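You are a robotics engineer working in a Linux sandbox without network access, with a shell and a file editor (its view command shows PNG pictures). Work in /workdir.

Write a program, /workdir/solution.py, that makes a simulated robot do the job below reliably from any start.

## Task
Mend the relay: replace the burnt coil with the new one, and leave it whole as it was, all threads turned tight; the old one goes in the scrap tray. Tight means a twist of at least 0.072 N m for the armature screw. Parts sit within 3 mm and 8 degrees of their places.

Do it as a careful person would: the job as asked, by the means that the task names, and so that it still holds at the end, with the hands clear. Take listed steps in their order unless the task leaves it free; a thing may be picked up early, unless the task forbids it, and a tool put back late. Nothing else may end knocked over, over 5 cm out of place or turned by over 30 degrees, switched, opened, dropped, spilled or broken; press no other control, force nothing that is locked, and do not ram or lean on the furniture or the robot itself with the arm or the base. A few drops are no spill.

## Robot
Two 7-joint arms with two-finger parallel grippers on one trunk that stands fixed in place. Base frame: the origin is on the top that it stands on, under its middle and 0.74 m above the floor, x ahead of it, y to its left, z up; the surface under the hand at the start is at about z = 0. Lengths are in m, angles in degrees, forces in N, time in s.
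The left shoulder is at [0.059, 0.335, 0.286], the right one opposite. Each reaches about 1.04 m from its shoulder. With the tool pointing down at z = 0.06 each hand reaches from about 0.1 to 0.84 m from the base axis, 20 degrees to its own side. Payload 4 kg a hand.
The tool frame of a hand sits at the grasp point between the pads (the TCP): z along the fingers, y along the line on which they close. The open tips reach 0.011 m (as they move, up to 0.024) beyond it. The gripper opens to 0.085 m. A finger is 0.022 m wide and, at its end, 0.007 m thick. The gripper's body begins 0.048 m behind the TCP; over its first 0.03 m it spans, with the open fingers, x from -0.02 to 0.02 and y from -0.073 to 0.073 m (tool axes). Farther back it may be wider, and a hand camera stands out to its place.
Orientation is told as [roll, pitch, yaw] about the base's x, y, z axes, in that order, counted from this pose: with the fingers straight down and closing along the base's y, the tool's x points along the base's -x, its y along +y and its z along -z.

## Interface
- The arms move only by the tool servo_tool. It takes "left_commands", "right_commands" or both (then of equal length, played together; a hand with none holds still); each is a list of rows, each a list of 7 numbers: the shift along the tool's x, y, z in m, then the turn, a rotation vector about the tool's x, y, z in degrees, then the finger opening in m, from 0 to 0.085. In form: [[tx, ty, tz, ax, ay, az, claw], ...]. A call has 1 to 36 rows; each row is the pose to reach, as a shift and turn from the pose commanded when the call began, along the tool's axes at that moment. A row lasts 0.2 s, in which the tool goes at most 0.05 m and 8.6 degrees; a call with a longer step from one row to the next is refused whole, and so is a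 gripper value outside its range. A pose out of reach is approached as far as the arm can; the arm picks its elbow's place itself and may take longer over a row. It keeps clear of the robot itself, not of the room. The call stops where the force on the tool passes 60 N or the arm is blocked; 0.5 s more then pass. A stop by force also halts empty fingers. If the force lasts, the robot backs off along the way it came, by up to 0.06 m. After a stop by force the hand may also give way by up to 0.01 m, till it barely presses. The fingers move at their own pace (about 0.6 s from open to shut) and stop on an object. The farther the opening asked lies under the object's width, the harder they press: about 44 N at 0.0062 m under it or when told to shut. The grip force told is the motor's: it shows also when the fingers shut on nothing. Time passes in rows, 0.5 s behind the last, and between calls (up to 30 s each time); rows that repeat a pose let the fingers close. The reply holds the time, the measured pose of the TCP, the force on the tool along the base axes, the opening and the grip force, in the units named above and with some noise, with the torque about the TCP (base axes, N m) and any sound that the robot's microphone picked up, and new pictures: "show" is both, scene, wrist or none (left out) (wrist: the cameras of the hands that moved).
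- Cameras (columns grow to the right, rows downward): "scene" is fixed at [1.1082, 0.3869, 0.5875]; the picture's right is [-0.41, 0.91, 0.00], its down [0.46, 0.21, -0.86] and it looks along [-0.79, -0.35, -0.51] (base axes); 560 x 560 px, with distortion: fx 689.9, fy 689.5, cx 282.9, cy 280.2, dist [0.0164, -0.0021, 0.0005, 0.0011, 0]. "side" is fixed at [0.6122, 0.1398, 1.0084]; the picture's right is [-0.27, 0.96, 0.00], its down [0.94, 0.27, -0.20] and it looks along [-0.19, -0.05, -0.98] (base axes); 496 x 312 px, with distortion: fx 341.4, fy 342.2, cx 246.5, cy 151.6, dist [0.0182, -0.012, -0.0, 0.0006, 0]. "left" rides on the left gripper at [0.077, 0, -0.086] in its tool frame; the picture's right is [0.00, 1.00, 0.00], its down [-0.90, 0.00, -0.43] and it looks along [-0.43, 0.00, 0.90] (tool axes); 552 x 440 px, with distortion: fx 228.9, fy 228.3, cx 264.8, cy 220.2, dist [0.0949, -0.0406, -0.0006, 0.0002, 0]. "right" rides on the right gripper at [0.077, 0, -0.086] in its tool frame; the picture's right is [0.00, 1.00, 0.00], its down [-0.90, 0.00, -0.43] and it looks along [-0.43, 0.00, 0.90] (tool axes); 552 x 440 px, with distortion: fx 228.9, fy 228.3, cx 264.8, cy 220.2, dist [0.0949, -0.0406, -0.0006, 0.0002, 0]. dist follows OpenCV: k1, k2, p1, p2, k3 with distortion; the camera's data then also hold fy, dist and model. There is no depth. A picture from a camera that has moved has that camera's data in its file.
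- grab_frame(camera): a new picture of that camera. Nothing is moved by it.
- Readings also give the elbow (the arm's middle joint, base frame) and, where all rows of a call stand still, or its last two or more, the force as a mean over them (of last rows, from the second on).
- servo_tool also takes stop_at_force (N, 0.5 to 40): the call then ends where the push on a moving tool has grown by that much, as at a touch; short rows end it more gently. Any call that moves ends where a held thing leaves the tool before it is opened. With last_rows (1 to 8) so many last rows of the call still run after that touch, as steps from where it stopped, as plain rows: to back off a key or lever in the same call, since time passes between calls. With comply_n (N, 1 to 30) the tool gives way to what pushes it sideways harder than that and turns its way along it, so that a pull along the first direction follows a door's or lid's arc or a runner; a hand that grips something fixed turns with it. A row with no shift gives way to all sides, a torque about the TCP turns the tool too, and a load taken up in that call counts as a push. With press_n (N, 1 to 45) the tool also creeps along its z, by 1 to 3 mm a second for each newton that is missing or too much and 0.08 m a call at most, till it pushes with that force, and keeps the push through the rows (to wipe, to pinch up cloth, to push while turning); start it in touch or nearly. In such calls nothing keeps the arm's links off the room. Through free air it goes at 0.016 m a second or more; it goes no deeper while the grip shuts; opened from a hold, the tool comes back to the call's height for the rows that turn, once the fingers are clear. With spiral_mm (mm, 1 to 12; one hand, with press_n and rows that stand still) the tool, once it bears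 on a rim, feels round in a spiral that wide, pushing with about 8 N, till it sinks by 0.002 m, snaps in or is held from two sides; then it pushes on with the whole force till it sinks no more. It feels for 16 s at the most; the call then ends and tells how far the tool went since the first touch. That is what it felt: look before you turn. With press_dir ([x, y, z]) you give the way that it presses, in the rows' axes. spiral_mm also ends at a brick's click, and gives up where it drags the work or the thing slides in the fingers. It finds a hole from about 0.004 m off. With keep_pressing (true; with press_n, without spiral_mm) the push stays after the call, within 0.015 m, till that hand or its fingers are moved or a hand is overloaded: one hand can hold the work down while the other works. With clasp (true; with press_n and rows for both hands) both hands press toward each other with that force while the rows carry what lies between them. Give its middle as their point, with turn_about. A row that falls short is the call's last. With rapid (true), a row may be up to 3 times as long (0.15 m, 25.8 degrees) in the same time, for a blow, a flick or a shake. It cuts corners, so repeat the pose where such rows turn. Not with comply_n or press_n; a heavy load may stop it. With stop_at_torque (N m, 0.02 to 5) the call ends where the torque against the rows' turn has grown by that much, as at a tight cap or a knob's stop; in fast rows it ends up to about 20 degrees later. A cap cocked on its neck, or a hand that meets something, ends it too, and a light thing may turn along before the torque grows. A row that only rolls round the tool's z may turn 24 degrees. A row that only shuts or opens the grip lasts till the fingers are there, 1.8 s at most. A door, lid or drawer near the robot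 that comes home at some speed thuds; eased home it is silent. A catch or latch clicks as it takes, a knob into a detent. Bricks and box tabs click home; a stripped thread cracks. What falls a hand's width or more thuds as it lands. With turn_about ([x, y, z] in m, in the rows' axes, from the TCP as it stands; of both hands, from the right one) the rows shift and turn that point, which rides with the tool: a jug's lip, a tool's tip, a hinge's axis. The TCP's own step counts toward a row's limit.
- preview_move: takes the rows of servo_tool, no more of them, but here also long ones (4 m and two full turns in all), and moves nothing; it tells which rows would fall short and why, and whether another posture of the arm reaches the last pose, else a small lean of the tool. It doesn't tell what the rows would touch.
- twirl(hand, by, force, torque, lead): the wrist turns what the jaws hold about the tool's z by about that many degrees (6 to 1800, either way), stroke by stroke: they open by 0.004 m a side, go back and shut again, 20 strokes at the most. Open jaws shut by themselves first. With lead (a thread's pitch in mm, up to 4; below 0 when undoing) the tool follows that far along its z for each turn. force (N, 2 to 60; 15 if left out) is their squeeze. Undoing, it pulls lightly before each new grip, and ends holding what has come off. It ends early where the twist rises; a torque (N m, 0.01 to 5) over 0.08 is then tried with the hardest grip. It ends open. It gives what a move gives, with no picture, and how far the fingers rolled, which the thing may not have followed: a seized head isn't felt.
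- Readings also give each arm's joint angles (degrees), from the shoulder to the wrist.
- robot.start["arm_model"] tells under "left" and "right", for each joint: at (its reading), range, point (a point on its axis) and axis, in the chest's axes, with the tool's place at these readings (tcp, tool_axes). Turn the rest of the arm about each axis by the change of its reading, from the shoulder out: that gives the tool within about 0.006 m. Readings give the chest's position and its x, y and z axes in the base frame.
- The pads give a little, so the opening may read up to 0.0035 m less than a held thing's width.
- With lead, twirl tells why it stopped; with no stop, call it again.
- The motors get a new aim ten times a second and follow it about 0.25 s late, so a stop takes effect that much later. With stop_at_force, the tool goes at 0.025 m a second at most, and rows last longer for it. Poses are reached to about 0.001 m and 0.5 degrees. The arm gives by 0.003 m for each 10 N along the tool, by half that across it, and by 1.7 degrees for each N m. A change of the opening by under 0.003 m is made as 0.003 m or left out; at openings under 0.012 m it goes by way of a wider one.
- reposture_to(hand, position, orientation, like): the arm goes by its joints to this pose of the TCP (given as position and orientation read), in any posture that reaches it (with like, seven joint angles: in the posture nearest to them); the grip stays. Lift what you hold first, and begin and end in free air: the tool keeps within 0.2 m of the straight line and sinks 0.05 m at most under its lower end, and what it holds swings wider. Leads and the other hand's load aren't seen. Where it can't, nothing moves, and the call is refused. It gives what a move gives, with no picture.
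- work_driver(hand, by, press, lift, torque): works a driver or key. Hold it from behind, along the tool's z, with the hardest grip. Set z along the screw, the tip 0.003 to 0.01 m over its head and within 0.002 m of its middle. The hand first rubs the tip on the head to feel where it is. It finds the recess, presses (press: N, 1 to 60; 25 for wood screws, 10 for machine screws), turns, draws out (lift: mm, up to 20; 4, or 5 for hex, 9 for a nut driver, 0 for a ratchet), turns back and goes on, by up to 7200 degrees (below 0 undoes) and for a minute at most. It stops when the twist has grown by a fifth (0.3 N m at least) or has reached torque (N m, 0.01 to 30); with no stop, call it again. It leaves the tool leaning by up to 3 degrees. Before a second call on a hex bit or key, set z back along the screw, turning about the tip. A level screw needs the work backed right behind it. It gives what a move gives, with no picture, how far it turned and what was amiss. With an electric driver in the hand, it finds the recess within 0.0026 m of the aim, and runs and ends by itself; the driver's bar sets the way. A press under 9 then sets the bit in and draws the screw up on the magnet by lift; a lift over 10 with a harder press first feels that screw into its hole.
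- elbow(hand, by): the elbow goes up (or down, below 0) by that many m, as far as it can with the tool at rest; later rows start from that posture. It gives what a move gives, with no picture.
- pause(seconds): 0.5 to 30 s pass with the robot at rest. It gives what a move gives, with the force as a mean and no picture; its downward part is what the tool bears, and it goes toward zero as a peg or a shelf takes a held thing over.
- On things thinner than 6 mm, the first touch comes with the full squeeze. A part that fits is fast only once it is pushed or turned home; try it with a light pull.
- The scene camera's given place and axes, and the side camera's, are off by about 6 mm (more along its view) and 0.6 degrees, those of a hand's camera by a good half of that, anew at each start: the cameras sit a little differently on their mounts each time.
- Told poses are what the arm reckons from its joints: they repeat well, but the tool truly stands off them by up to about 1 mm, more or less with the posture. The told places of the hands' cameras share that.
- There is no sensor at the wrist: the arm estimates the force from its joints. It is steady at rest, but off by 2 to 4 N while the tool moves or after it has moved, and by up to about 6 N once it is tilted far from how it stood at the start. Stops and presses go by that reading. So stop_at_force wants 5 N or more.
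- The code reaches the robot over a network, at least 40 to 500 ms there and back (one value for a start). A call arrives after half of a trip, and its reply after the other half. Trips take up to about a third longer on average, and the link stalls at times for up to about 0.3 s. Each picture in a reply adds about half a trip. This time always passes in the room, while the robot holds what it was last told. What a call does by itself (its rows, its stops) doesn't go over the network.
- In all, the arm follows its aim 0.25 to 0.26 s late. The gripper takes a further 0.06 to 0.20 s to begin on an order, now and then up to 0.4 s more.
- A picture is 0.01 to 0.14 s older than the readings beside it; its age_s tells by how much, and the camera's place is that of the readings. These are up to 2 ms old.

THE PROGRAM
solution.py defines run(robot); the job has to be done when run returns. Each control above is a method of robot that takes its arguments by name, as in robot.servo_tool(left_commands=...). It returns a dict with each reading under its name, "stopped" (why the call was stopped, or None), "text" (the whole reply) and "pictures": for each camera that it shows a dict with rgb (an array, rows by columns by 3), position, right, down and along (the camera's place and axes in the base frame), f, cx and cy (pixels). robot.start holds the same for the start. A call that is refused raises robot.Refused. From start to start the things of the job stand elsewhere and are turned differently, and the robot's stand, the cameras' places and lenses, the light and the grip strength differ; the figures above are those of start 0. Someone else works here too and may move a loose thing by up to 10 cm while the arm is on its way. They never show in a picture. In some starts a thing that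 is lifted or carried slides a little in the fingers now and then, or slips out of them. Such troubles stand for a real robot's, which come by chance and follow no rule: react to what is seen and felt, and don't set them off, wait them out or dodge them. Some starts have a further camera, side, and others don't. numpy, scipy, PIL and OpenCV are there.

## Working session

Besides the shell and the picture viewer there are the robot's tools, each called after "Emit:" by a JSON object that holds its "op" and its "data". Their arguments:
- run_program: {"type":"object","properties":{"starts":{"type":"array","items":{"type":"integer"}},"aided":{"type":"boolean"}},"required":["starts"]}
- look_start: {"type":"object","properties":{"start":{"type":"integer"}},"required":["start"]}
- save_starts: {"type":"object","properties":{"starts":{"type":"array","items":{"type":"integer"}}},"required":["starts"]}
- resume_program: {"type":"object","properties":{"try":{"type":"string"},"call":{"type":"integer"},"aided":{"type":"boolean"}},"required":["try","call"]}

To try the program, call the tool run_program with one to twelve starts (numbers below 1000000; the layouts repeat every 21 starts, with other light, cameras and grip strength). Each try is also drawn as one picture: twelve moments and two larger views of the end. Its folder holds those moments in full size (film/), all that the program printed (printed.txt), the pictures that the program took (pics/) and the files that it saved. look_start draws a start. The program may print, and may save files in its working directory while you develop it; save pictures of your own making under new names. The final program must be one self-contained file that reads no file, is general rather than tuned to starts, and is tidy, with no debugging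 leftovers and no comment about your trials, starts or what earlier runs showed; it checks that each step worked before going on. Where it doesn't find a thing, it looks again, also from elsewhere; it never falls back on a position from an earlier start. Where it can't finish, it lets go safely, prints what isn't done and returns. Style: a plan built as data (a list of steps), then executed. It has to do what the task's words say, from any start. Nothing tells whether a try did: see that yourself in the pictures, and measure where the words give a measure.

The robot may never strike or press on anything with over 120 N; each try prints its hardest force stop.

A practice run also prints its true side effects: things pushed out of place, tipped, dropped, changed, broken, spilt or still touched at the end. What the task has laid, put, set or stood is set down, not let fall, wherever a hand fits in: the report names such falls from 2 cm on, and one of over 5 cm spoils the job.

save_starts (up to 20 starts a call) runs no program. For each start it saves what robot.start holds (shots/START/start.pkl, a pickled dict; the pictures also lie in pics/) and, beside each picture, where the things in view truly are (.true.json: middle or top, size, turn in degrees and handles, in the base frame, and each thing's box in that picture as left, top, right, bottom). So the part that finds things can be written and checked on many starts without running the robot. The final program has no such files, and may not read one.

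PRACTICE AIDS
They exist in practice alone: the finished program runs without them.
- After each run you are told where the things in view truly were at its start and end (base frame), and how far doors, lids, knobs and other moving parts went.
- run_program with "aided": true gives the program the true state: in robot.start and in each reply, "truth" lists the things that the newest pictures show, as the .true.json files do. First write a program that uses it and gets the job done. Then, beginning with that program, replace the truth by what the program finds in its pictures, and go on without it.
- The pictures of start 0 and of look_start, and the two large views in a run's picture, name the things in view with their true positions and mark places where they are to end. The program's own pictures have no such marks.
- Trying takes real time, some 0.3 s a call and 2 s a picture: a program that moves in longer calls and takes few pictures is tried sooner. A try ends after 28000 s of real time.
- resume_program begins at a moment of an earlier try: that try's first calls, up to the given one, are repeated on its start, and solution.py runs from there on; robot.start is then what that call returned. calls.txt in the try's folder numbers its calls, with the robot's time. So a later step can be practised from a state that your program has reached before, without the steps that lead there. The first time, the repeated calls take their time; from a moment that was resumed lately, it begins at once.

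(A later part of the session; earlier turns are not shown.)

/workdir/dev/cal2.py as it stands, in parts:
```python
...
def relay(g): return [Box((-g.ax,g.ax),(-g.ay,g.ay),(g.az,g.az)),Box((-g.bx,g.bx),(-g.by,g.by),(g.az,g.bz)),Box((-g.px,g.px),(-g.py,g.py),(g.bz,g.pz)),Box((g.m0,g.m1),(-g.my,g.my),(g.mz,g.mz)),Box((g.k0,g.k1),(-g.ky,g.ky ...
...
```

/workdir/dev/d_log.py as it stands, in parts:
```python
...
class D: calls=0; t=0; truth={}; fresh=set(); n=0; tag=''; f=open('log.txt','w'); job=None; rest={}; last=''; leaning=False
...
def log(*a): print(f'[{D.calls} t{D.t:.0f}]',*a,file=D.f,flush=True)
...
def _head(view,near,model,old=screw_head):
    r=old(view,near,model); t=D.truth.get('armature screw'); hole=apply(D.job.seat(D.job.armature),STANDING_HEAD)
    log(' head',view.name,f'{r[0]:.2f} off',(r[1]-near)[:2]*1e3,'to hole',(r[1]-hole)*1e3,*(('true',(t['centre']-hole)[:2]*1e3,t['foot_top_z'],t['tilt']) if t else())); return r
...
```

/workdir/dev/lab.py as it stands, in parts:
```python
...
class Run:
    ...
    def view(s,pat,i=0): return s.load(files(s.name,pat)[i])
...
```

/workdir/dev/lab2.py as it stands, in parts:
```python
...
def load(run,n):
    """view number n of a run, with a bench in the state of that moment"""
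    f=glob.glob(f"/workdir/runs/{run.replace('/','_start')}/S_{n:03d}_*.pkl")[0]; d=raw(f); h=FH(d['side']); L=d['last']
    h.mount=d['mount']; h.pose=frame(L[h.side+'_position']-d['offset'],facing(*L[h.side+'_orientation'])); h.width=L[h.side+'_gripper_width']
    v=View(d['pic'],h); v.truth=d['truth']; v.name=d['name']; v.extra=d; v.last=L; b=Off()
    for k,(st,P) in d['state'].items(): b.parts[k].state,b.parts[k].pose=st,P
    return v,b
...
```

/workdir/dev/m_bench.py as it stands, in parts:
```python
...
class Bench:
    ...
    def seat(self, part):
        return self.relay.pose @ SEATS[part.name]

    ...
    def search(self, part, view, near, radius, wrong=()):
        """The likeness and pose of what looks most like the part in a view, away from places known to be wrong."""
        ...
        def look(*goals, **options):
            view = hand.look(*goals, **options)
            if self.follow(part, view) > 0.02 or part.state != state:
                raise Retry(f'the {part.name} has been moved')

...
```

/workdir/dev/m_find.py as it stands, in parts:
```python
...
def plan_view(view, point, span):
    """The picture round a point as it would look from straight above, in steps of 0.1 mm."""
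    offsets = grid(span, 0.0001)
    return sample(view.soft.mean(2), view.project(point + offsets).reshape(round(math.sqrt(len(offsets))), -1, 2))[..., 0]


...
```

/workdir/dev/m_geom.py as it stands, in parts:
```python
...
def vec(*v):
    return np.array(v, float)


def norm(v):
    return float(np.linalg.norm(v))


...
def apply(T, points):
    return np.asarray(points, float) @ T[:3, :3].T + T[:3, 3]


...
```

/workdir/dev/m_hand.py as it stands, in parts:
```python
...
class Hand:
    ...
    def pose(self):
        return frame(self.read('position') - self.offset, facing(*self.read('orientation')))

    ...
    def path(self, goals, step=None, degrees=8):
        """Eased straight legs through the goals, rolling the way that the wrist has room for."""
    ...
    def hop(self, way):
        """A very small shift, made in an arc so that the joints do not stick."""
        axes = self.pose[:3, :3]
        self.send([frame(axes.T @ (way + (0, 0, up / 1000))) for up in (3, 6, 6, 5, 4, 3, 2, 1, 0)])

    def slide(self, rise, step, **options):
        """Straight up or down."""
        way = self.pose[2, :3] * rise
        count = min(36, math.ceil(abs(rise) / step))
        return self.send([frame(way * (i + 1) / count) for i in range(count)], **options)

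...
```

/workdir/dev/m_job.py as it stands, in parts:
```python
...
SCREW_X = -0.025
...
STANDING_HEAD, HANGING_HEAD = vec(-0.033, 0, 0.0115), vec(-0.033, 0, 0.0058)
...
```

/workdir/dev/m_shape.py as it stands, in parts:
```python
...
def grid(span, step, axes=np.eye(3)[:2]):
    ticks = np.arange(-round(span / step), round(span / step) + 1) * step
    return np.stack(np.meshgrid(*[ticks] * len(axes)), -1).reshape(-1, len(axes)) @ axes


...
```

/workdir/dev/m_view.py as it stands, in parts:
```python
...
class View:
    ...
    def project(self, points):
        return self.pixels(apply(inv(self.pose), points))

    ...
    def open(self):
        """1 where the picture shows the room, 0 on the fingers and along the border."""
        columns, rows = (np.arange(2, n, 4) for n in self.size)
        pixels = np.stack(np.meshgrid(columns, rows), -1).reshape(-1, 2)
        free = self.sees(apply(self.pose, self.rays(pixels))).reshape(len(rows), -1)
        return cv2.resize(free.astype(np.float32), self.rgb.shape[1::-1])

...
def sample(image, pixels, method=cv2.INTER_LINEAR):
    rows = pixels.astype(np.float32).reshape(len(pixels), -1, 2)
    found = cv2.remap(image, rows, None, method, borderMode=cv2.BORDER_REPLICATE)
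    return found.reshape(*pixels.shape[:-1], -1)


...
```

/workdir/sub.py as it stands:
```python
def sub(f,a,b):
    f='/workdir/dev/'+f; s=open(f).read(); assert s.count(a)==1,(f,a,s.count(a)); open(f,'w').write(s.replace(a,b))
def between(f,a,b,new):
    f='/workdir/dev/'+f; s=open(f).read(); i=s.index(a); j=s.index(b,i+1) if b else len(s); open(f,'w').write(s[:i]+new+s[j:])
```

```bash
cd /workdir && cat > /tmp/b1.py <<'E'
import re,glob,numpy as np
for kind in('lead_screw_in','fit_armature'):
  A=[]
  for f in sorted(glob.glob('/workdir/runs/03[12]_*/log.txt')):
    rows=[]
    for l in open(f):
        m=re.search(r'head \d+_'+kind+r' (\S+) off \[(.*?)\] to hole \[(.*?)\] true \[(.*?)\] \[(.*?), (.*?)\] (\d+)',l)
        if m and float(m[1])>.65 and int(m[7])<3:
            v=[np.array(m[i].split(),float) for i in(2,3,4)]
            if abs(v[0]).max()<2.5: rows.append([*(v[2]-v[1][:2]),float(m[6])*1e3-88.9-v[1][2],*v[0]])
    if rows: print(kind,f.split('/')[3],len(rows),np.mean(rows,0).round(2)); A.append(np.mean(rows,0))
  print('mean',np.mean(A,0).round(2),'sd',np.std(A,0).round(2))
E
./py /tmp/b1.py; grep -h "lower armature" runs/03[12]*/log.txt | awk '$6+0>420 || 1' | grep -c .; grep -h " measure left" runs/03[12]*/log.txt | awk '{print $5,$6,$7,$8}' | tr -d '[]' | awk 'NR%2==0{printf "%s,%s,%s ",$1,$2,$3}'
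```

```text
lead_screw_in 031_start43 2 [ 0.35 -1.11  0.95  0.4   0.  ]
lead_screw_in 031_start48 1 [-0.62  0.2   0.78  0.1   0.1 ]
lead_screw_in 031_start51 1 [-1.04  0.28  0.74  0.    0.4 ]
lead_screw_in 031_start56 4 [ 0.22 -0.08  0.94 -0.95  0.85]
lead_screw_in 031_start57 2 [-0.72  0.11  0.55  0.55  0.8 ]
lead_screw_in 032_start12 2 [-0.79  0.23  0.86  0.55  1.1 ]
lead_screw_in 032_start54 3 [-0.48  0.23  0.79 -0.3   0.2 ]
lead_screw_in 032_start60 2 [-0.5   0.52  0.7  -0.3   0.3 ]
lead_screw_in 032_start61 2 [ 0.32  0.49  0.74 -0.5   0.5 ]
mean [-0.36  0.1   0.78 -0.05  0.47] sd [0.49 0.46 0.12 0.48 0.35]
fit_armature 031_start43 1 [ 0.39 -0.41  0.1   0.4   0.6 ]
fit_armature 031_start48 1 [-0.4   0.78  0.1  -0.1  -0.4 ]
fit_armature 031_start51 1 [-0.16 -0.32  0.1   0.2   0.3 ]
fit_armature 031_start56 1 [ 0.73  0.    0.1  -0.4   0.2 ]
fit_armature 031_start57 1 [ 0.05  0.18  0.1   0.3  -0.3 ]
fit_armature 032_start54 1 [-0.05  0.22  0.1  -0.2  -0.2 ]
fit_armature 032_start60 1 [-0.1   0.57  0.1   0.3  -0.2 ]
fit_armature 032_start61 1 [ 0.68  0.3   0.1  -0.3   0.1 ]
mean [0.14 0.16 0.1  0.02 0.01] sd [0.38 0.38 0.   0.29 0.32]
107
449.92,70.37,0.22 499.21,69.8,0.26 549.97,69.75,0.35 550.34,69.71,0.74 500.68,69.43,1.01 400.09,70.11,0.41 450.25,70.04,0.85 499.67,69.82,0.59 499.65,120.17,0.13 549.86,69.68,1.11 499.6,69.63,-0.08 450.05,69.93,0.37 449.9,70.25,0.35 550.11,69.71,0.27 450.25,69.99,0.92 549.8,69.61,0.82 499.62,69.68,0. 
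```

```bash
cd /workdir && cat > dev/x_in.py <<'E'
def go(job):
    left=job.left; S='armature screw'; hole=apply(job.seat(job.armature),STANDING_HEAD)
    def show(tag):
        v=left.look(); near=apply(job.armature.pose,(-.033,0,.0065)); near[2]=max(near[2],hole[2])
        sc,head=_head.__defaults__[0](v,near,job.head_picture)
        t=D.truth[S]
        log(tag,'hand',left.pose[:3,3]*1e3,'screw',t['centre'],t['foot_top_z'],t['tilt'],t['yaw'],f'{sc:.2f} inhand',(head-near)[:2]*1e3,'to hole',(head-hole)*1e3)
        return head,near
    show('start')
    for d in ((1.2,0),(0,1.2),(0,-1.2),(-1.2,0),(2,0),(0,2),(-2,0),(0,-2),(-1.5,1.5)):
        for _ in range(4):
            head,near=show('  aim')
            e=vec(*((hole-head)[:2]+vec(*d)/1000),0.111-left.pose[2,3])
            if norm(e[:2])<0.0003: break
            left.hop(0.8*e)
        log('offset',d); first=head-near
        for i in range(4):
            left.slide(-0.001,0.0005); head,near=show('  down')
            if norm((head-near-first)[:2])>.0014: break
        left.slide(0.111-left.pose[2,3],0.001)
E
./mkx 032/12 325 x_in.py
```

```text
1902 solution.py
```

Emit:
{"op": "resume_program", "data": {"try": "032_start12", "call": 325, "aided": true}}

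```text
start 12: the program crashed; ended at 1024 s after 110 calls; force stops 0; side effects: relay armature is still touched; picture: runs/034_start12/film.png
truly, at the start (base frame, m): coil middle [0.753, 0.167, 0.029], turned 152.0 degrees; relay armature middle [0.452, 0.07, 0.084], turned 180.0 degrees; armature screw middle [0.425, 0.07, 0.077], turned 180.0 degrees; relay cover middle [0.45, 0.07, 0.06], turned 180.0 degrees; burnt coil middle [0.456, 0.07, 0.053], turned 180.0 degrees; scrap tray top [0.135, 0.002, 0.004], turned -175.0 degrees; leaflet middle [0.402, -0.194, 0.133], turned 173.0 degrees; cross screwdriver middle [0.201, 0.111, 0.015], turned 11.0 degrees; kitting board middle [0.661, 0.1, 0.008], turned 170.0 degrees; scrap tray middle [0.135, 0.002, 0.015], turned -175.0 degrees
truly, at the end (base frame, m): coil middle [0.456, 0.07, 0.053], turned 180.0 degrees; relay armature middle [0.452, 0.067, 0.09], turned 180.0 degrees; armature screw middle [0.426, 0.073, 0.083], turned -133.0 degrees; relay cover middle [0.62, 0.27, 0.036], turned 180.0 degrees; burnt coil middle [0.15, 0.003, 0.025], turned -174.0 degrees; scrap tray top [0.135, 0.002, 0.004], turned -175.0 degrees; kitting board middle [0.661, 0.1, 0.008], turned 170.0 degrees; leaflet middle [0.402, -0.194, 0.133], turned 173.0 degrees; cross screwdriver middle [0.2, 0.112, 0.015], turned 11.0 degrees; scrap tray middle [0.135, 0.002, 0.015], turned -175.0 degrees
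Traceback (most recent call last):
  File "solution.py", line 1928, in run
    job=restore(robot); go(job); print('calls',D.calls,'time',D.t)
                        ~~^^^^^
  File "solution.py", line 1948, in go
    left.slide(0.111-left.pose[2,3],0.001)
    ~~~~~~~~~~^^^^^^^^^^^^^^^^^^^^^^^^^^^^
  File "solution.py", line 302, in slide
    return self.send([frame(way * (i + 1) / count) for i in range(count)], **options)
           ~~~~~~~~~^^^^^^^^^^^^^^^^^^^^^^^^^^^^^^^^^^^^^^^^^^^^^^^^^^^^^^^^^^^^^^^^^
  File "solution.py", line 206, in send
    reply = self.link.call('servo_tool', **{f'{self.side}_commands': rows}, **options)
  File "solution.py", line 1818, in <lambda>
    old=getattr(cls,name); setattr(cls,name,lambda s,*a,**k:f(old,s,*a,**k))
                                                            ~^^^^^^^^^^^^^^
  File "solution.py", line 1828, in _
    try: rep=old(s,name,**k)
             ~~~^^^^^^^^^^^^
  File "solution.py", line 158, in call
    reply = getattr(self.robot, control)(**arguments)
Refused: the rows must be a list of 1 to 36 entries
```

```bash
cd /workdir && grep -v "SCREW\|AT \|INHAND" runs/034_start12/log.txt | sed 's/  */ /g; s/\[ /[/g; s/ \]/]/g; s/0\.0\([0-9]\)/\1/g' | awk '/aim/{a=$0;next}{if(a)print a; a=""; print}' | cut -d']' -f2- | cut -c1-150
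```

```text
 start hand [457.7 68.9 111.9] screw [0.424, 7, 87] [8, 93] 1 -20.0 0.75 inhand [0.3 1.1] to hole [-0.31 0.13 3.89]
 aim hand [459.4 68.8 111.2] screw [0.426, 7, 86] [79, 93] 1 -20.0 0.71 inhand [0.3 1.] to hole [1.39 -7 3.19]
 offset (1.2, 0)
 down hand [459.1 68.7 110.] screw [0.426, 7, 85] [78, 91] 1 -20.0 0.73 inhand [0.3 1.] to hole [1.09 -0.17 1.99]
 down hand [459.1 68.9 109.] screw [0.425, 7, 84] [77, 9] 1 -22.0 0.76 inhand [-0.1 1.1] to hole [0.69 0.13 0.99]
 down hand [458.9 68.7 107.6] screw [0.425, 7, 82] [76, 89] 0 -22.0 0.82 inhand [-0.4 1.1] to hole [0.19 -7 0.]
 down hand [458.9 68.7 107.4] screw [0.425, 7, 82] [76, 89] 0 -22.0 0.79 inhand [-0.4 1.] to hole [0.19 -0.17 0.]
 aim hand [458.5 69.9 111.] screw [0.425, 71, 85] [79, 92] 1 -22.0 0.75 inhand [-0.2 1.] to hole [-1 1.03 2.99]
 offset (0, 1.2)
 down hand [458.5 69.9 110.] screw [0.425, 7, 84] [78, 91] 1 6.0 0.67 inhand [-0.3 0.3] to hole [-0.11 0.33 1.99]
 down hand [458.4 69.7 108.1] screw [0.425, 7, 82] [76, 89] 0 6.0 0.54 inhand [-0.7 0.] to hole [-0.61 -0.17 9]
 down hand [458.4 69.7 107.9] screw [0.425, 7, 82] [76, 89] 0 6.0 0.54 inhand [-0.9 0.] to hole [-0.81 -0.17 0.]
 down hand [458.8 69.9 106.9] screw [0.425, 7, 82] [76, 89] 0 6.0 0.55 inhand [-0.4 -0.1] to hole [0.13 -7 0.]
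 aim hand [459. 69.3 110.7] screw [0.426, 69, 85] [78, 91] 1 6.0 0.58 inhand [-1. -0.2] to hole [-0.31 -0.77 2.69]
 offset (0, -1.2)
 down hand [459.3 68.9 109.7] screw [0.425, 7, 84] [77, 9] 1 66.0 0.83 inhand [-0.6 0.9] to hole [0.39 -7 1.69]
 down hand [459.3 69. 108.5] screw [0.425, 7, 82] [76, 89] 0 66.0 0.83 inhand [-0.7 0.9] to hole [0.29 3 0.49]
 down hand [459.3 69. 108.3] screw [0.425, 7, 82] [76, 89] 0 66.0 0.83 inhand [-0.7 0.9] to hole [0.29 3 0.29]
 down hand [459.3 68.9 106.8] screw [0.425, 7, 82] [76, 89] 0 66.0 0.79 inhand [-0.6 0.7] to hole [0.39 -0.18 0.]
 aim hand [457.9 68.9 110.6] screw [0.424, 7, 85] [78, 91] 1 66.0 0.81 inhand [-0.7 1.] to hole [-1.11 3 2.59]
 offset (-1.2, 0)
 down hand [457.6 69. 109.7] screw [0.425, 7, 84] [77, 9] 1 69.0 0.75 inhand [0.3 0.8] to hole [-0.41 -7 1.69]
 down hand [457.8 69. 108.5] screw [0.425, 7, 82] [76, 89] 0 68.0 0.74 inhand [0.3 0.6] to hole [-0.21 -0.27 0.49]
 down hand [458. 68.9 108.2] screw [0.425, 7, 82] [76, 89] 0 68.0 0.74 inhand [0.1 0.8] to hole [-0.24 -0.17 0.24]
 down hand [458. 68.9 108.1] screw [0.425, 7, 82] [76, 89] 0 68.0 0.77 inhand [0.1 0.8] to hole [-0.24 -0.17 0.14]
 aim hand [463.7 69.2 110.8] screw [0.429, 7, 84] [77, 9] 0 -121.0 0.82 inhand [-2.1 0.4] to hole [3.29 -0.27 2.79]
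 offset (2, 0)
 down hand [462.3 69.5 110.4] screw [0.429, 7, 84] [77, 9] 0 -122.0 0.84 inhand [-0.6 0.7] to hole [3.39 0.33 2.39]
 aim hand [460. 67.4 112.2] screw [0.427, 72, 83] [76, 9] 4 -133.0 0.73 inhand [-1.3 4.8] to hole [0.29 2.36 4.36]
 offset (0, 2)
 SLIDE relay armature left [7.74 -1 21.49] belief [6.36 0. 19.22] yaw -180.0 tilt 1 z 89
 down hand [459.6 66.9 110.3] screw [0.426, 72, 83] [77, 9] 1 -133.0 0.74 inhand [-0.9 5.2] to hole [0.29 2.23 2.46]
 down hand [459.9 66.9 109.6] screw [0.426, 72, 83] [77, 9] 1 -133.0 0.62 inhand [-3.5 -0.6] to hole [-1.98 -3.57 1.7]
 aim hand [456.8 69.8 111.] screw [0.423, 75, 84] [77, 9] 0 -132.0 0.68 inhand [-0.6 5.2] to hole [-2.11 5.13 2.99]
 offset (-2, 0)
 down hand [458.6 64.7 109.9] screw [0.425, 7, 82] [76, 89] 0 -132.0 0.73 inhand [-0.7 5.1] to hole [-0.37 -0.19 1.83]
 down hand [458.6 64.7 109.8] screw [0.425, 7, 82] [76, 89] 0 -132.0 0.70 inhand [-0.7 5.] to hole [-0.37 -0.29 1.73]
 down hand [458.6 64.7 109.8] screw [0.425, 7, 82] [76, 89] 0 -132.0 0.70 inhand [-0.7 5.1] to hole [-0.41 -0.19 1.78]
 down hand [458.6 64.6 109.7] screw [0.425, 7, 82] [76, 89] 0 -132.0 0.68 inhand [-0.6 5.1] to hole [-0.27 -0.26 1.63]
 aim hand [460. 62.8 110.] screw [0.425, 7, 82] [76, 89] 0 -136.0 0.62 inhand [-4.8 0.4] to hole [-3.07 -6.14 1.93]
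 offset (0, -2)
 down hand [461.5 67. 111.] screw [0.426, 73, 83] [77, 9] 1 -133.0 0.70 inhand [-2.5 5.7] to hole [0.53 2.8 3.28]
 REFUSED servo_tool the rows must be a list of 1 to 36 entries
```

```bash
cd /workdir && cat > /tmp/e3.py <<'E'
from sub import *
between('m_find.py',"def plan_view(",None,'''def section(view, point, span, axes=np.eye(3)[:2]):
    """The picture as it falls on a plane through a point (a level one, unless axes are given), in steps of 0.1 mm."""
    offsets = grid(span, 0.0001, axes)
    side = round(math.sqrt(len(offsets)))
    return sample(view.soft.mean(2), view.project(point + offsets).reshape(side, side, 2))[..., 0]


def best_match(view, near, span, model, mask, axes=np.eye(3)[:2]):
    """How well a model of a section shows within span of a point, and where."""
    picture = section(view, near, span + 0.0001 * (len(model) // 2), axes)
    scores = cv2.matchTemplate(picture, np.float32(model), cv2.TM_CCOEFF_NORMED, mask=np.float32(mask))
    scores = np.nan_to_num(scores, nan=0, posinf=0)
    return scores.max(), near + grid(span, 0.0001, axes)[scores.argmax()]


def head_from_above(view, near, model):
    """How well the screw's head, of which a section is given, shows on the level of a point near it, and where."""
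    disc = np.linalg.norm(grid(0.0045, 0.0001), axis=1).reshape(model.shape) < 0.0045
    return best_match(view, near, 0.006, model, disc)


def upright_axes(view, point):
    """The axes of the upright plane through a point that faces the camera."""
    across = np.cross((0, 0, 1), point - view.pose[:3, 3])
    return np.array([across / norm(across), (0, 0, 1)])


def head_from_side(view, near):
    """How well the dark flank of an upright screw's head shows near a point, and where the head's top is."""
    way = view.pose[:3, 3] - near
    slope = way[2] / norm(way[:2])
    u, v = np.meshgrid(*[np.linspace(-8, 8, 161)] * 2)
    drop = -v - slope * np.sqrt(np.maximum(3.8 ** 2 - u * u, 0))
    flank = np.float32((abs(u) < 3.8) & (drop > 0.7) & (drop < 4))
    blurred = cv2.GaussianBlur(flank, None, 8)
    mask = (blurred > 0.01) & (np.hypot(u, v / slope) > 2.8) & ((abs(u) > 2.6) | (drop < 3.5))
    return best_match(view, near, 0.005, -blurred, mask, upright_axes(view, near))
''')
E
./py /tmp/e3.py; cat > /tmp/h1.py <<'E'
from lab2 import *
import sys
for r in sys.argv[1:]:
    out=[]
    for f in sorted(glob.glob(f"/workdir/runs/{r.replace('/','_start')}/S_*_gauge_tip.pkl"))[2::3]:
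        n=int(os.path.basename(f)[2:5]); v,b=load(r,n); t=v.truth['armature screw']
        near=apply(b.relay.pose,(SCREW_X,0,.086)); sc,p=head_from_side(v,near)
        out.append(f"{n}:{sc:.2f} h{(p[2]-b.top)*1e3:.1f}/{t['foot_top_z'][1]*1e3:.0f} u{(p-near)@upright_axes(v,near)[0]*1e3:.1f}"+(f" T{t['tilt']}" if t['tilt']>2 else ''))
    print(r,' | '.join(out))
E
./py /tmp/h1.py 032/{42,45,61,54,60,12}
```

```text
032/42 32:0.96 h84.5/84 u0.2 | 36:0.93 h85.9/86 u0.5 | 40:0.93 h88.7/89 u0.9 | 44:0.92 h88.7/89 u0.6 | 48:0.93 h88.2/88 u0.6 | 52:0.90 h88.8/89 u0.5 | 56:0.90 h88.7/89 u0.7 | 71:0.89 h89.2/89 u-0.1 | 75:0.92 h89.1/89 u0.5 | 79:0.92 h89.3/89 u-0.2 | 83:0.89 h89.4/89 u-0.1 | 87:0.91 h89.2/89 u0.3 | 91:0.92 h88.9/89 u0.5 | 95:0.89 h89.1/89 u0.2 | 124:0.89 h89.3/89 u0.0 | 128:0.90 h89.2/89 u0.3 | 132:0.90 h89.4/89 u0.3 | 136:0.90 h89.2/89 u-0.5 | 140:0.89 h89.1/89 u-0.3 | 144:0.90 h89.1/89 u-0.2 | 148:0.90 h89.2/89 u-0.2 | 152:0.91 h89.4/89 u-0.3
032/45 27:0.95 h84.2/84 u-0.8 | 31:0.95 h85.5/85 u-0.8
032/61 32:0.96 h83.7/84 u-0.4 | 36:0.96 h85.4/86 u-0.5 | 40:0.92 h86.0/87 u-0.4 | 44:0.92 h88.2/89 u-0.4 | 48:0.85 h88.4/89 u-0.5 | 52:0.92 h88.2/89 u-0.1 | 56:0.93 h88.1/89 u-0.7 | 60:0.85 h88.4/89 u-0.7 | 64:0.90 h88.1/89 u-0.6 | 68:0.92 h88.3/89 u-0.4 | 79:0.91 h88.7/89 u0.0 | 83:0.88 h89.1/89 u-0.1 | 87:0.89 h88.7/89 u-0.1 | 181:0.84 h88.9/89 u0.0 | 185:0.91 h86.6/87 u0.1 | 189:0.95 h84.1/84 u-0.2
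032/54 27:0.96 h84.7/84 u0.2 | 31:0.97 h85.7/85 u0.2 | 35:0.92 h89.3/89 u0.2 | 39:0.90 h89.4/89 u-0.1 | 43:0.93 h89.4/89 u0.4 | 47:0.94 h89.3/89 u0.4 | 121:0.90 h89.1/89 u-0.1 | 125:0.88 h87.0/87 u-0.1
032/60 27:0.95 h84.1/84 u-0.2 | 69:0.88 h88.7/89 u-0.5
032/12 27:0.97 h84.2/84 u0.2
```

```bash
cd /workdir && W=170 ./lg 032/45 255 302 | grep -v " match\|== rec" | sed -E "s/\['.*\]$//" | head -24; W=170 ./lg 032/54 605 680 | grep -v " match\|== rec" | sed -E "s/\['.*\]$//" | head -24; ls runs/032_start45 | grep find | head -3
```

```text
[262 t696] close left True 0.022 [-2.9, -0.7, -0.5] [-0.1, 0.2, 0.5] q [26. 45. -3. 77. 2. 57. 150.]
[263 t699] INHAND relay armature left [6.26 0.62 19.41] belief [5.47 0. 19.15] yaw -180.0 tilt 0 z 0.096
[265 t702] spot armature [416.11 169.71 0.27] 0
[266 t704] SLIDE relay armature left [23.5 64.83 124.27] belief [5.47 0. 19.15] yaw -39.0 tilt 180 z 0.007
[266 t704] SCREW [0.368, 0.145, 0.008] tilt 146
[266 t704] TEXT 
[266 t704] STOPPED stopped in row 6 (left hand): the held thing left the tool; the commanded pose is now the measured one
[266 t704] TROUBLE Slipped the armature slipped from the left hand ['set_aside:1356', 'set_down:1276', 'bring:1221', 'hover:1212', 'carry:1208', 'move:246', 'play:238', '
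[267 t706] AT relay armature [0.491, 0.165, 0.007] yaw -39.0 tilt 180
[268 t708] == set_aside
[270 t718] search armature 048_find 0.15 [565.22 54.43 83.57] err [74.22 -110.57 76.57] yaw 39.4 tilt 0/180
[272 t724] search armature 049_find 0.28 [502.74 177.98 11.34] err [11.74 12.98 4.34] yaw -16.4 tilt 90/180
[274 t734] search armature 050_find 0.34 [482.61 141.18 15.47] err [-8.39 -23.82 8.47] yaw 22.6 tilt 96/180
[276 t742] search armature 051_find 0.58 [532.04 -213.77 6.57] err [41.04 -378.77 -0.43] yaw 60.4 tilt 0/180
[286 t772] search armature 054_find 0.48 [557.22 -210.52 11.47] err [66.22 -375.52 4.47] yaw 53.6 tilt 90/180
[296 t805] search armature 057_find 0.15 [827.93 -121.51 11.47] err [336.93 -286.51 4.47] yaw 18.5 tilt 90/180
[298 t811] search armature 058_find 0.00 [536.7 54.3 83.57] err [45.7 -110.7 76.57] yaw 39.1 tilt 0/180
[300 t815] search armature 059_find 0.11 [540.03 76.89 83.57] err [49.03 -88.11 76.57] yaw 37.7 tilt 0/180
[302 t827] search armature 060_find 0.11 [550.46 73.8 83.57] err [59.46 -91.2 76.57] yaw 39.7 tilt 0/180
[302 t827] TROUBLE Stuck the armature is nowhere to be seen 
[302 t827] END {'coil': ([0.501, 0.241, 0.021], -134.0, 0), 'relay armature': ([0.491, 0.165, 0.007], -39.0, 180), 'armature screw': ([0.365, 0.14, 0.007], -147.0, 180), 
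[616 t1500] close left True 0.022 [0.0, -0.6, 1.7] [0.0, 0.0, -0.4] q [16. 36. -5. 123. 8. 21. 153.]
[617 t1501] INHAND relay armature left [6.54 -1.56 32.1] belief [6.4 0. 19.38] yaw 180.0 tilt 0 z 0.007
[617 t1501] STOPPED stopped in row 6 (left hand): the held thing left the tool; the commanded pose is now the measured one
[617 t1501] TROUBLE Slipped the armature slipped from the left hand 
[618 t1503] AT relay armature [0.39, 0.209, 0.007] yaw 180.0 tilt 0
[619 t1505] == fit_armature
[622 t1516] search armature 097_find 0.77 [394.31 208.3 15.22] err [4.31 -0.7 8.22] yaw -0.4 tilt 0/0
[640 t1561] close left True 0.022 [-1.0, 1.3, 1.3] [-0.1, 0.1, -0.2] q [16. 36. -4. 123. 7. 21. 154.]
[641 t1563] INHAND relay armature left [7. -0.09 19.5] belief [5.76 0. 18.99] yaw 180.0 tilt 0 z 0.019
[642 t1564] spot armature [476.25 209.99 0.92] 0
[649 t1578] lower armature 0.0 [475.9 210.2] q [11. 41. -7. 109. 10. 31. 155.] err [1.18 0.25 0.2] yaw -0.2 tilt 0/0
[650 t1579] AT relay armature [0.469, 0.21, 0.007] yaw 180.0 tilt 0
[662 t1600] close left True 0.022 [-0.2, -0.3, 1.5] [-0.1, -0.2, -0.2] q [11. 41. -7. 109. 9. 31. 156.]
[663 t1602] INHAND relay armature left [7.2 -0.29 20.06] belief [6.23 0. 19.56] yaw 180.0 tilt 0 z 0.019
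[667 t1611] head 109_lead_screw_in 0.75 off [-0.3 0.2] to hole [-0.71 0.11 3.1] true [-1.25 0.02] [0.08, 0.093] 0
[669 t1615] head 110_lead_screw_in 0.74 off [-0.3 0.2] to hole [0.35 -0.45 3.26] true [-0.25 0.02] [0.08, 0.093] 0
[671 t1618] head 111_lead_screw_in 0.75 off [-0.3 0.2] to hole [0.05 -0.29 3.56] true [-0.25 0.02] [0.08, 0.093] 0
[673 t1622] lower armature 0.2 [458.7 69.9] q [27. 36. -9. 97. 7. 48. 141.] err [0.37 -0.09 0.48] yaw 0.2 tilt 1/0
[674 t1623] head 112_fit_armature 0.91 off [-0.2 -0.2] to hole [-0.2 -0.2 0.] true [-0.25 0.02] [0.076, 0.089] 0
[675 t1625] AT relay armature [0.452, 0.07, 0.084] yaw -180.0 tilt 0
[677 t1628] == tighten_screw
S_048_find.pkl
S_049_find.pkl
S_050_find.pkl
```

```bash
cd /workdir && ls && ls dev && wc -l dev/m_*.py && cat mk py && cat dev/m_geom.py dev/m_hand.py
```

```text
__pycache__
crop.py
dev
lg
m.png
m1.png
mk
mkx
montage.py
pics
py
runs
shots
solution.py
st
start0
sub.py
t1.py
t10.py
t2.py
t3.py
t4.py
t5.py
t6.py
t7.py
t8.py
t9.py
a_job.py
a_log.py
base.py
cal.py
cal2.py
chk.py
d_log.py
d_resume.py
data.py
kin.py
lab.py
lab2.py
m_bench.py
m_find.py
m_geom.py
m_hand.py
m_job.py
m_parts.py
m_shape.py
m_view.py
mk.sh
old_hand.py
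p1.py
parts.py
parts2.py
tip.py
v.py
vis0.py
x_data.py
x_in.py
x_screw.py
x_tmp.py
x_tq.py
  374 dev/m_bench.py
  166 dev/m_find.py
  142 dev/m_geom.py
  230 dev/m_hand.py
  504 dev/m_job.py
   50 dev/m_parts.py
  160 dev/m_shape.py
  183 dev/m_view.py
 1809 total
#!/bin/bash
# mk [dev]: build solution.py
cd /workdir; cat dev/m_{geom,hand,shape,view,parts,find,bench,job}.py > solution.py
[ -n "$1" ] && cat "${@/#/dev/}" >> solution.py
python -m py_compile solution.py && wc -l solution.py; python -m pyflakes solution.py 2>/dev/null | grep -v "redefinition"
#!/bin/bash
PYTHONPATH=/workdir/dev:$PYTHONPATH exec python "$@"
import functools
import itertools
import math

import cv2
import numpy as np
from scipy.spatial.transform import Rotation

DOWN = np.diag([-1.0, 1.0, -1.0])
STILL = np.eye(4)


class Retry(Exception):
    """A step went wrong in a way that another attempt can mend."""


class Slipped(Retry):
    """The held thing is no longer between the fingers."""


class Unscrew(Retry):
    """The work has to be taken up again from undoing the screw."""


class Stuck(Exception):
    """The job cannot go on."""


# ---------------------------------------------------------------- geometry

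def vec(*v):
    return np.array(v, float)


def norm(v):
    return float(np.linalg.norm(v))


def rot(*degrees):
    return cv2.Rodrigues(np.radians(vec(*degrees)))[0]


def rotvec(R):
    return np.degrees(Rotation.from_matrix(R[:3, :3]).as_rotvec())


def frame(p=(0, 0, 0), R=np.eye(3)):
    T = np.eye(4)
    T[:3, :3], T[:3, 3] = R, p
    return T


def shift(x=0, y=0, z=0):
    return frame((x, y, z))


def turn(x=0, y=0, z=0):
    return frame(R=rot(x, y, z))


def inv(T):
    return frame(-T[:3, :3].T @ T[:3, 3], T[:3, :3].T)


def apply(T, points):
    return np.asarray(points, float) @ T[:3, :3].T + T[:3, 3]


def facing(roll=0, pitch=0, yaw=0):
    """Tool axes for an orientation as the robot tells it."""
    return Rotation.from_euler('xyz', [roll, pitch, yaw], degrees=True).as_matrix() @ DOWN


def down(p, yaw=0, pitch=0):
    return frame(p, facing(0, pitch, yaw))


def flat(x, y, z=0, yaw=0):
    return frame((x, y, z), rot(0, 0, yaw))


def at_height(T, z):
    return frame((T[0, 3], T[1, 3], z), T[:3, :3])


def heading(T):
    return math.degrees(math.atan2(T[1, 0], T[0, 0]))


def twist_about_z(R):
    return math.degrees(math.atan2(R[1, 0] - R[0, 1], R[0, 0] + R[1, 1]))


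def wrap(angle, period=360):
    return (angle + period / 2) % period - period / 2


class Arm:
    """Kinematics of one arm, to choose elbow-up postures."""

    def __init__(self, start, side):
        model, chest = start['arm_model'][side], vec(*start['chest position'])
        self.sense = 1 if side == 'left' else -1
        self.rest = vec(*model['at'])
        self.limit = np.array(model['range'], float)
        self.points = np.array(model['point']) + chest
        self.axes = np.array([vec(*a) / norm(a) for a in model['axis']])
        axes = Rotation.from_matrix(np.array(model['tool_axes']).T).as_matrix()
        self.tool = frame(vec(*model['tcp']) + chest, axes)
        self.shoulder = self.points[1]

    def forward(self, joints):
        T, points, axes = np.eye(4), [], []
        for p, a, change in zip(self.points, self.axes, joints - self.rest):
            points.append(apply(T, p))
            axes.append(T[:3, :3] @ a)
            R = rot(*(a * change))
            T = T @ frame(p - R @ p, R)
        return T @ self.tool, np.array(points), np.array(axes)

    def posture(self, goal):
        """Joint angles for a tool pose, the elbow as high as the limits allow, or None."""
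        wrist = goal[:3, 3] - 0.31 * goal[:3, 2] - self.shoulder
        q = vec(-self.sense * math.degrees(math.atan2(wrist[1], wrist[0])), 30, 0, 90, 0, 60, 0)
        q[6] = self.sense * twist_about_z(self.forward(q)[0][:3, :3].T @ goal[:3, :3])
        free = [0, 1, 3, 4, 5, 6]
        for swivel in (0, 15, -15, 30, -30):
            q[2] = swivel
            for _ in range(40):
                T, points, axes = self.forward(q)
                error = np.r_[goal[:3, 3] - T[:3, 3], 0.3 * np.radians(rotvec(goal[:3, :3] @ T[:3, :3].T))]
                if norm(error) < 1e-4:
                    break
                J = np.vstack([np.cross(axes, T[:3, 3] - points).T, 0.3 * axes.T])[:, free]
                step = np.degrees(J.T @ np.linalg.solve(J @ J.T + 1e-4 * np.eye(6), error))
                q[free] += step * min(1, 17 / np.abs(step).max())
            else:
                return None
            q = wrap(q)
            if (q > self.limit[:, 0] + 4).all() and (q < self.limit[:, 1] - 4).all():
                return q
        return None


# ---------------------------------------------------------------- motion

WIDE = 0.085
SAFE_HEIGHT = 0.18


class Link:
    """The robot's controls and its newest readings."""

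    def __init__(self, robot):
        self.robot, self.readings = robot, robot.start

    def call(self, control, **arguments):
        reply = getattr(self.robot, control)(**arguments)
        self.readings = reply
        return reply


class Hand:
    """One arm with its gripper and camera. Poses are given as the left arm reckons them."""

    def __init__(self, link, side):
        self.link, self.side = link, side
        self.arm = Arm(link.robot.start, side)
        self.offset = np.zeros(3)
        picture = link.robot.start['pictures'][side]
        axes = Rotation.from_matrix(np.array([picture[k] for k in ('right', 'down', 'along')]).T).as_matrix()
        self.mount = inv(self.pose) @ frame(picture['position'], axes)
        self.opening = self.room = WIDE
        self.part = self.held = self.held_width = self.view = None

    def read(self, name):
        return self.link.readings[f'{self.side}_{name}']

    @property
    def pose(self):
        return frame(self.read('position') - self.offset, facing(*self.read('orientation')))

    @property
    def width(self):
        return self.read('gripper_width')

    def reaches(self, goal):
        """Whether the arm can take this pose, with its wrist clear of the other arm's foot."""
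        wrist = apply(goal, np.outer((0.1, 0.2, 0.31), (0, 0, -1)))
        gaps = np.linalg.norm(wrist[:, :2] - self.arm.shoulder[:2] * (1, -1), axis=1)
        return gaps.min() > 0.16 and self.arm.posture(goal) is not None

    def cramped(self, goal):
        return norm(apply(goal, (0, 0, -0.31)) - self.arm.shoulder) < 0.31

    def check_hold(self):
        if self.part:
            self.part.pose = self.pose @ self.held
            if self.width < self.held_width - 0.006 or 'left the tool' in (self.link.readings['stopped'] or ''):
                part, self.part = self.part, None
                part.lose()
                raise Slipped(f'the {part.name} slipped from the {self.side} hand')

    def send(self, steps, **options):
        rows = [[float(v) for v in (*D[:3, 3], *rotvec(D), self.opening)] for D in steps]
        reply = self.link.call('servo_tool', **{f'{self.side}_commands': rows}, **options)
        self.check_hold()
        return reply

    def path(self, goals, step=None, degrees=8):
        """Eased straight legs through the goals, rolling the way that the wrist has room for."""
        step = step or (0.025 if self.part else 0.045)
        at, wrist, poses = self.pose, self.read('joint angles')[6], []
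        for goal in goals:
            R = at[:3, :3].T @ goal[:3, :3]
            roll = twist_about_z(R)
            swing = rotvec(R @ rot(0, 0, -roll))
            if abs(wrist + self.arm.sense * roll) > 200:
                roll -= math.copysign(360, roll)
            wrist += self.arm.sense * roll
            way = goal[:3, 3] - at[:3, 3]
            count = math.ceil(1.3 * max(norm(way) / step, math.hypot(norm(swing), roll) / degrees, 0.5))
            for u in np.linspace(0, 1, count + 1)[1:]:
                u -= 0.3 * math.sin(2 * math.pi * u) / (2 * math.pi)
                poses.append(frame(at[:3, 3] + u * way, at[:3, :3] @ rot(*(u * swing)) @ rot(0, 0, u * roll)))
            at = goal
        return poses

    def play(self, poses, show=None, **options):
        base = self.pose
        while poses:
            n = 1
            while n < min(36, len(poses)) and norm(rotvec(inv(base) @ poses[n])) < 170:
                n += 1
            rows, poses = poses[:n], poses[n:]
            if show and not poses:
                options['show'] = show
            reply = self.send([inv(base) @ T for T in rows], **options)
            base = rows[-1]
            if reply['stopped']:
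                raise Retry(f'the {self.side} hand was stopped: {reply["stopped"]}')

    def move(self, *goals, step=None, rest=0, **options):
        """Through the goals, and once more to the last one if the hand ends off it."""
        for way in (goals, goals[-1:]):
            self.play(self.path(way, step) + [goals[-1]] * rest, **options)
            miss = inv(goals[-1]) @ self.pose
            if norm(miss[:3, 3]) < 0.006 and norm(rotvec(miss)) < 3:
                return
        raise Retry(f'the {self.side} hand fell short of its goal')

    def travel(self, goal):
        """Through free air to a pose, ending with the elbow up."""
        joints = self.arm.posture(goal)
        if joints is None:
            raise Retry(f'a pose is out of the {self.side} hand\'s reach')
        twin = wrap(joints * (1, 1, 1, 1, 1, -1, 1) + (0, 0, 0, 0, 180, 0, 180))
        if abs(joints[5]) < 40 and abs(twin[4::2]).max() < 165:
            joints = min(joints, twin, key=lambda q: norm(q - self.read('joint angles')))
        angles = Rotation.from_matrix(goal[:3, :3] @ DOWN).as_euler('xyz', degrees=True)
        try:
            reply = self.link.call('reposture_to', hand=self.side, position=(goal[:3, 3] + self.offset).tolist(),
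                                   orientation=angles.tolist(), like=joints.tolist())
        except self.link.robot.Refused:
            self.move(goal)
            return
        self.check_hold()
        if reply['stopped']:
            raise Retry(f'the {self.side} arm was stopped: {reply["stopped"]}')

    def rise(self, height):
        if self.pose[2, 3] < height - 0.002:
            self.play(self.path([at_height(self.pose, height)]))

    def back_off(self, distance):
        self.play(self.path([self.pose @ shift(z=-distance)], 0.02))

    def go(self, goal):
        """Up, across above everything, and down to a pose."""
        self.rise(SAFE_HEIGHT)
        self.travel(at_height(goal, max(goal[2, 3], SAFE_HEIGHT)))
        if goal[2, 3] < SAFE_HEIGHT:
            self.move(goal)

    def settle(self, goal, point=(0, 0, 0), tolerance=0.0004):
        """Bring a point that rides with the tool to where it is at the goal."""
        for _ in range(3):
            error = apply(goal, point) - apply(self.pose, point)
            if not tolerance < norm(error) < 0.01:
                break
            self.send([frame(self.pose[:3, :3].T @ error * 0.8)] * 3)

    def hop(self, way):
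        """A very small shift, made in an arc so that the joints do not stick."""
        axes = self.pose[:3, :3]
        self.send([frame(axes.T @ (way + (0, 0, up / 1000))) for up in (3, 6, 6, 5, 4, 3, 2, 1, 0)])

    def slide(self, rise, step, **options):
        """Straight up or down."""
        way = self.pose[2, :3] * rise
        count = min(36, math.ceil(abs(rise) / step))
        return self.send([frame(way * (i + 1) / count) for i in range(count)], **options)

    def advance(self, goal):
        """Straight to a pose that is turned as the tool is, unless something is in the way."""
        way = (inv(self.pose) @ goal)[:3, 3]
        count = min(36, math.ceil(norm(way) / 0.004))
        return not self.send([frame(way * (i + 1) / count) for i in range(count)], stop_at_force=8)['stopped']

    def lower(self, goal):
        """Set the held part down where it should touch at the goal; gives how far above that the hand ends."""
        over = shift(z=0.013) @ goal
        if self.pose[2, 3] < goal[2, 3] + 0.02 or self.advance(over):
            self.settle(over, apply(self.held, self.part.middle))
        return self.touch_down(goal[2, 3])

    def touch_down(self, height):
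        for _ in range(4):
            before = self.pose[2, 3]
            stopped = self.slide(max(height - 0.012 - before, -0.03), 0.001, stop_at_force=5)['stopped']
            if self.pose[2, 3] < height + 0.002 or stopped and self.pose[2, 3] > before - 0.001:
                break
        return self.pose[2, 3] - height

    def press(self, force, **options):
        return self.send([STILL] * 5, press_n=force, **options)

    def close(self, width):
        """Shut the fingers on something of this width, or open them again; tells whether it was there."""
        self.room, self.opening = self.opening, 0
        self.send([STILL] * 2)
        gripped = abs(self.width - width) < 0.0045
        if not gripped:
            self.let_go()
        return gripped

    def close_in(self, goal, width):
        """Centre the open fingers on something that must not be jolted, and bring them up to it in small steps."""
        for _ in range(3):
            error = (goal - self.pose)[:3, 3]
            if abs(error @ goal[:3, 1]) < 0.0003:
                break
            self.hop(0.8 * error)
        rows = [[0, 0, 0, 0, 0, 0, width + spare] for spare in (0.0085, 0.0053, 0.0021, -0.0011) for _ in range(2)]
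        self.link.call('servo_tool', **{f'{self.side}_commands': rows})

    def take(self, part, held):
        self.part, self.held, self.held_width = part, held, self.width
        part.state = 'held'

    def let_go(self):
        self.opening, self.part = self.room, None
        self.send([STILL] * 2)

    def look(self, *goals, **options):
        if goals:
            self.move(*goals, rest=2, show='wrist', **options)
        else:
            self.send([STILL] * 2, show='wrist')
        self.view = View(self.link.readings['pictures'][self.side], self)
        return self.view

    def aimed(self, target, distance, axes):
        """The tool pose with these axes whose camera has the target in the middle of its picture."""
        return frame(target - axes @ apply(self.mount, (0, 0, distance)), axes)

    def leaning(self, target, lean=None, roll=0):
        """Tool axes that point down and away from the shoulder; with no roll the camera is on the far side."""
        away = target[:2] - self.arm.shoulder[:2]
        if lean is None:
            lean = np.clip((norm(away) - 0.64) * 190, 0, 45)
        return facing(0, -lean, math.degrees(math.atan2(away[1], away[0]))) @ rot(0, 0, 180 + roll)
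```

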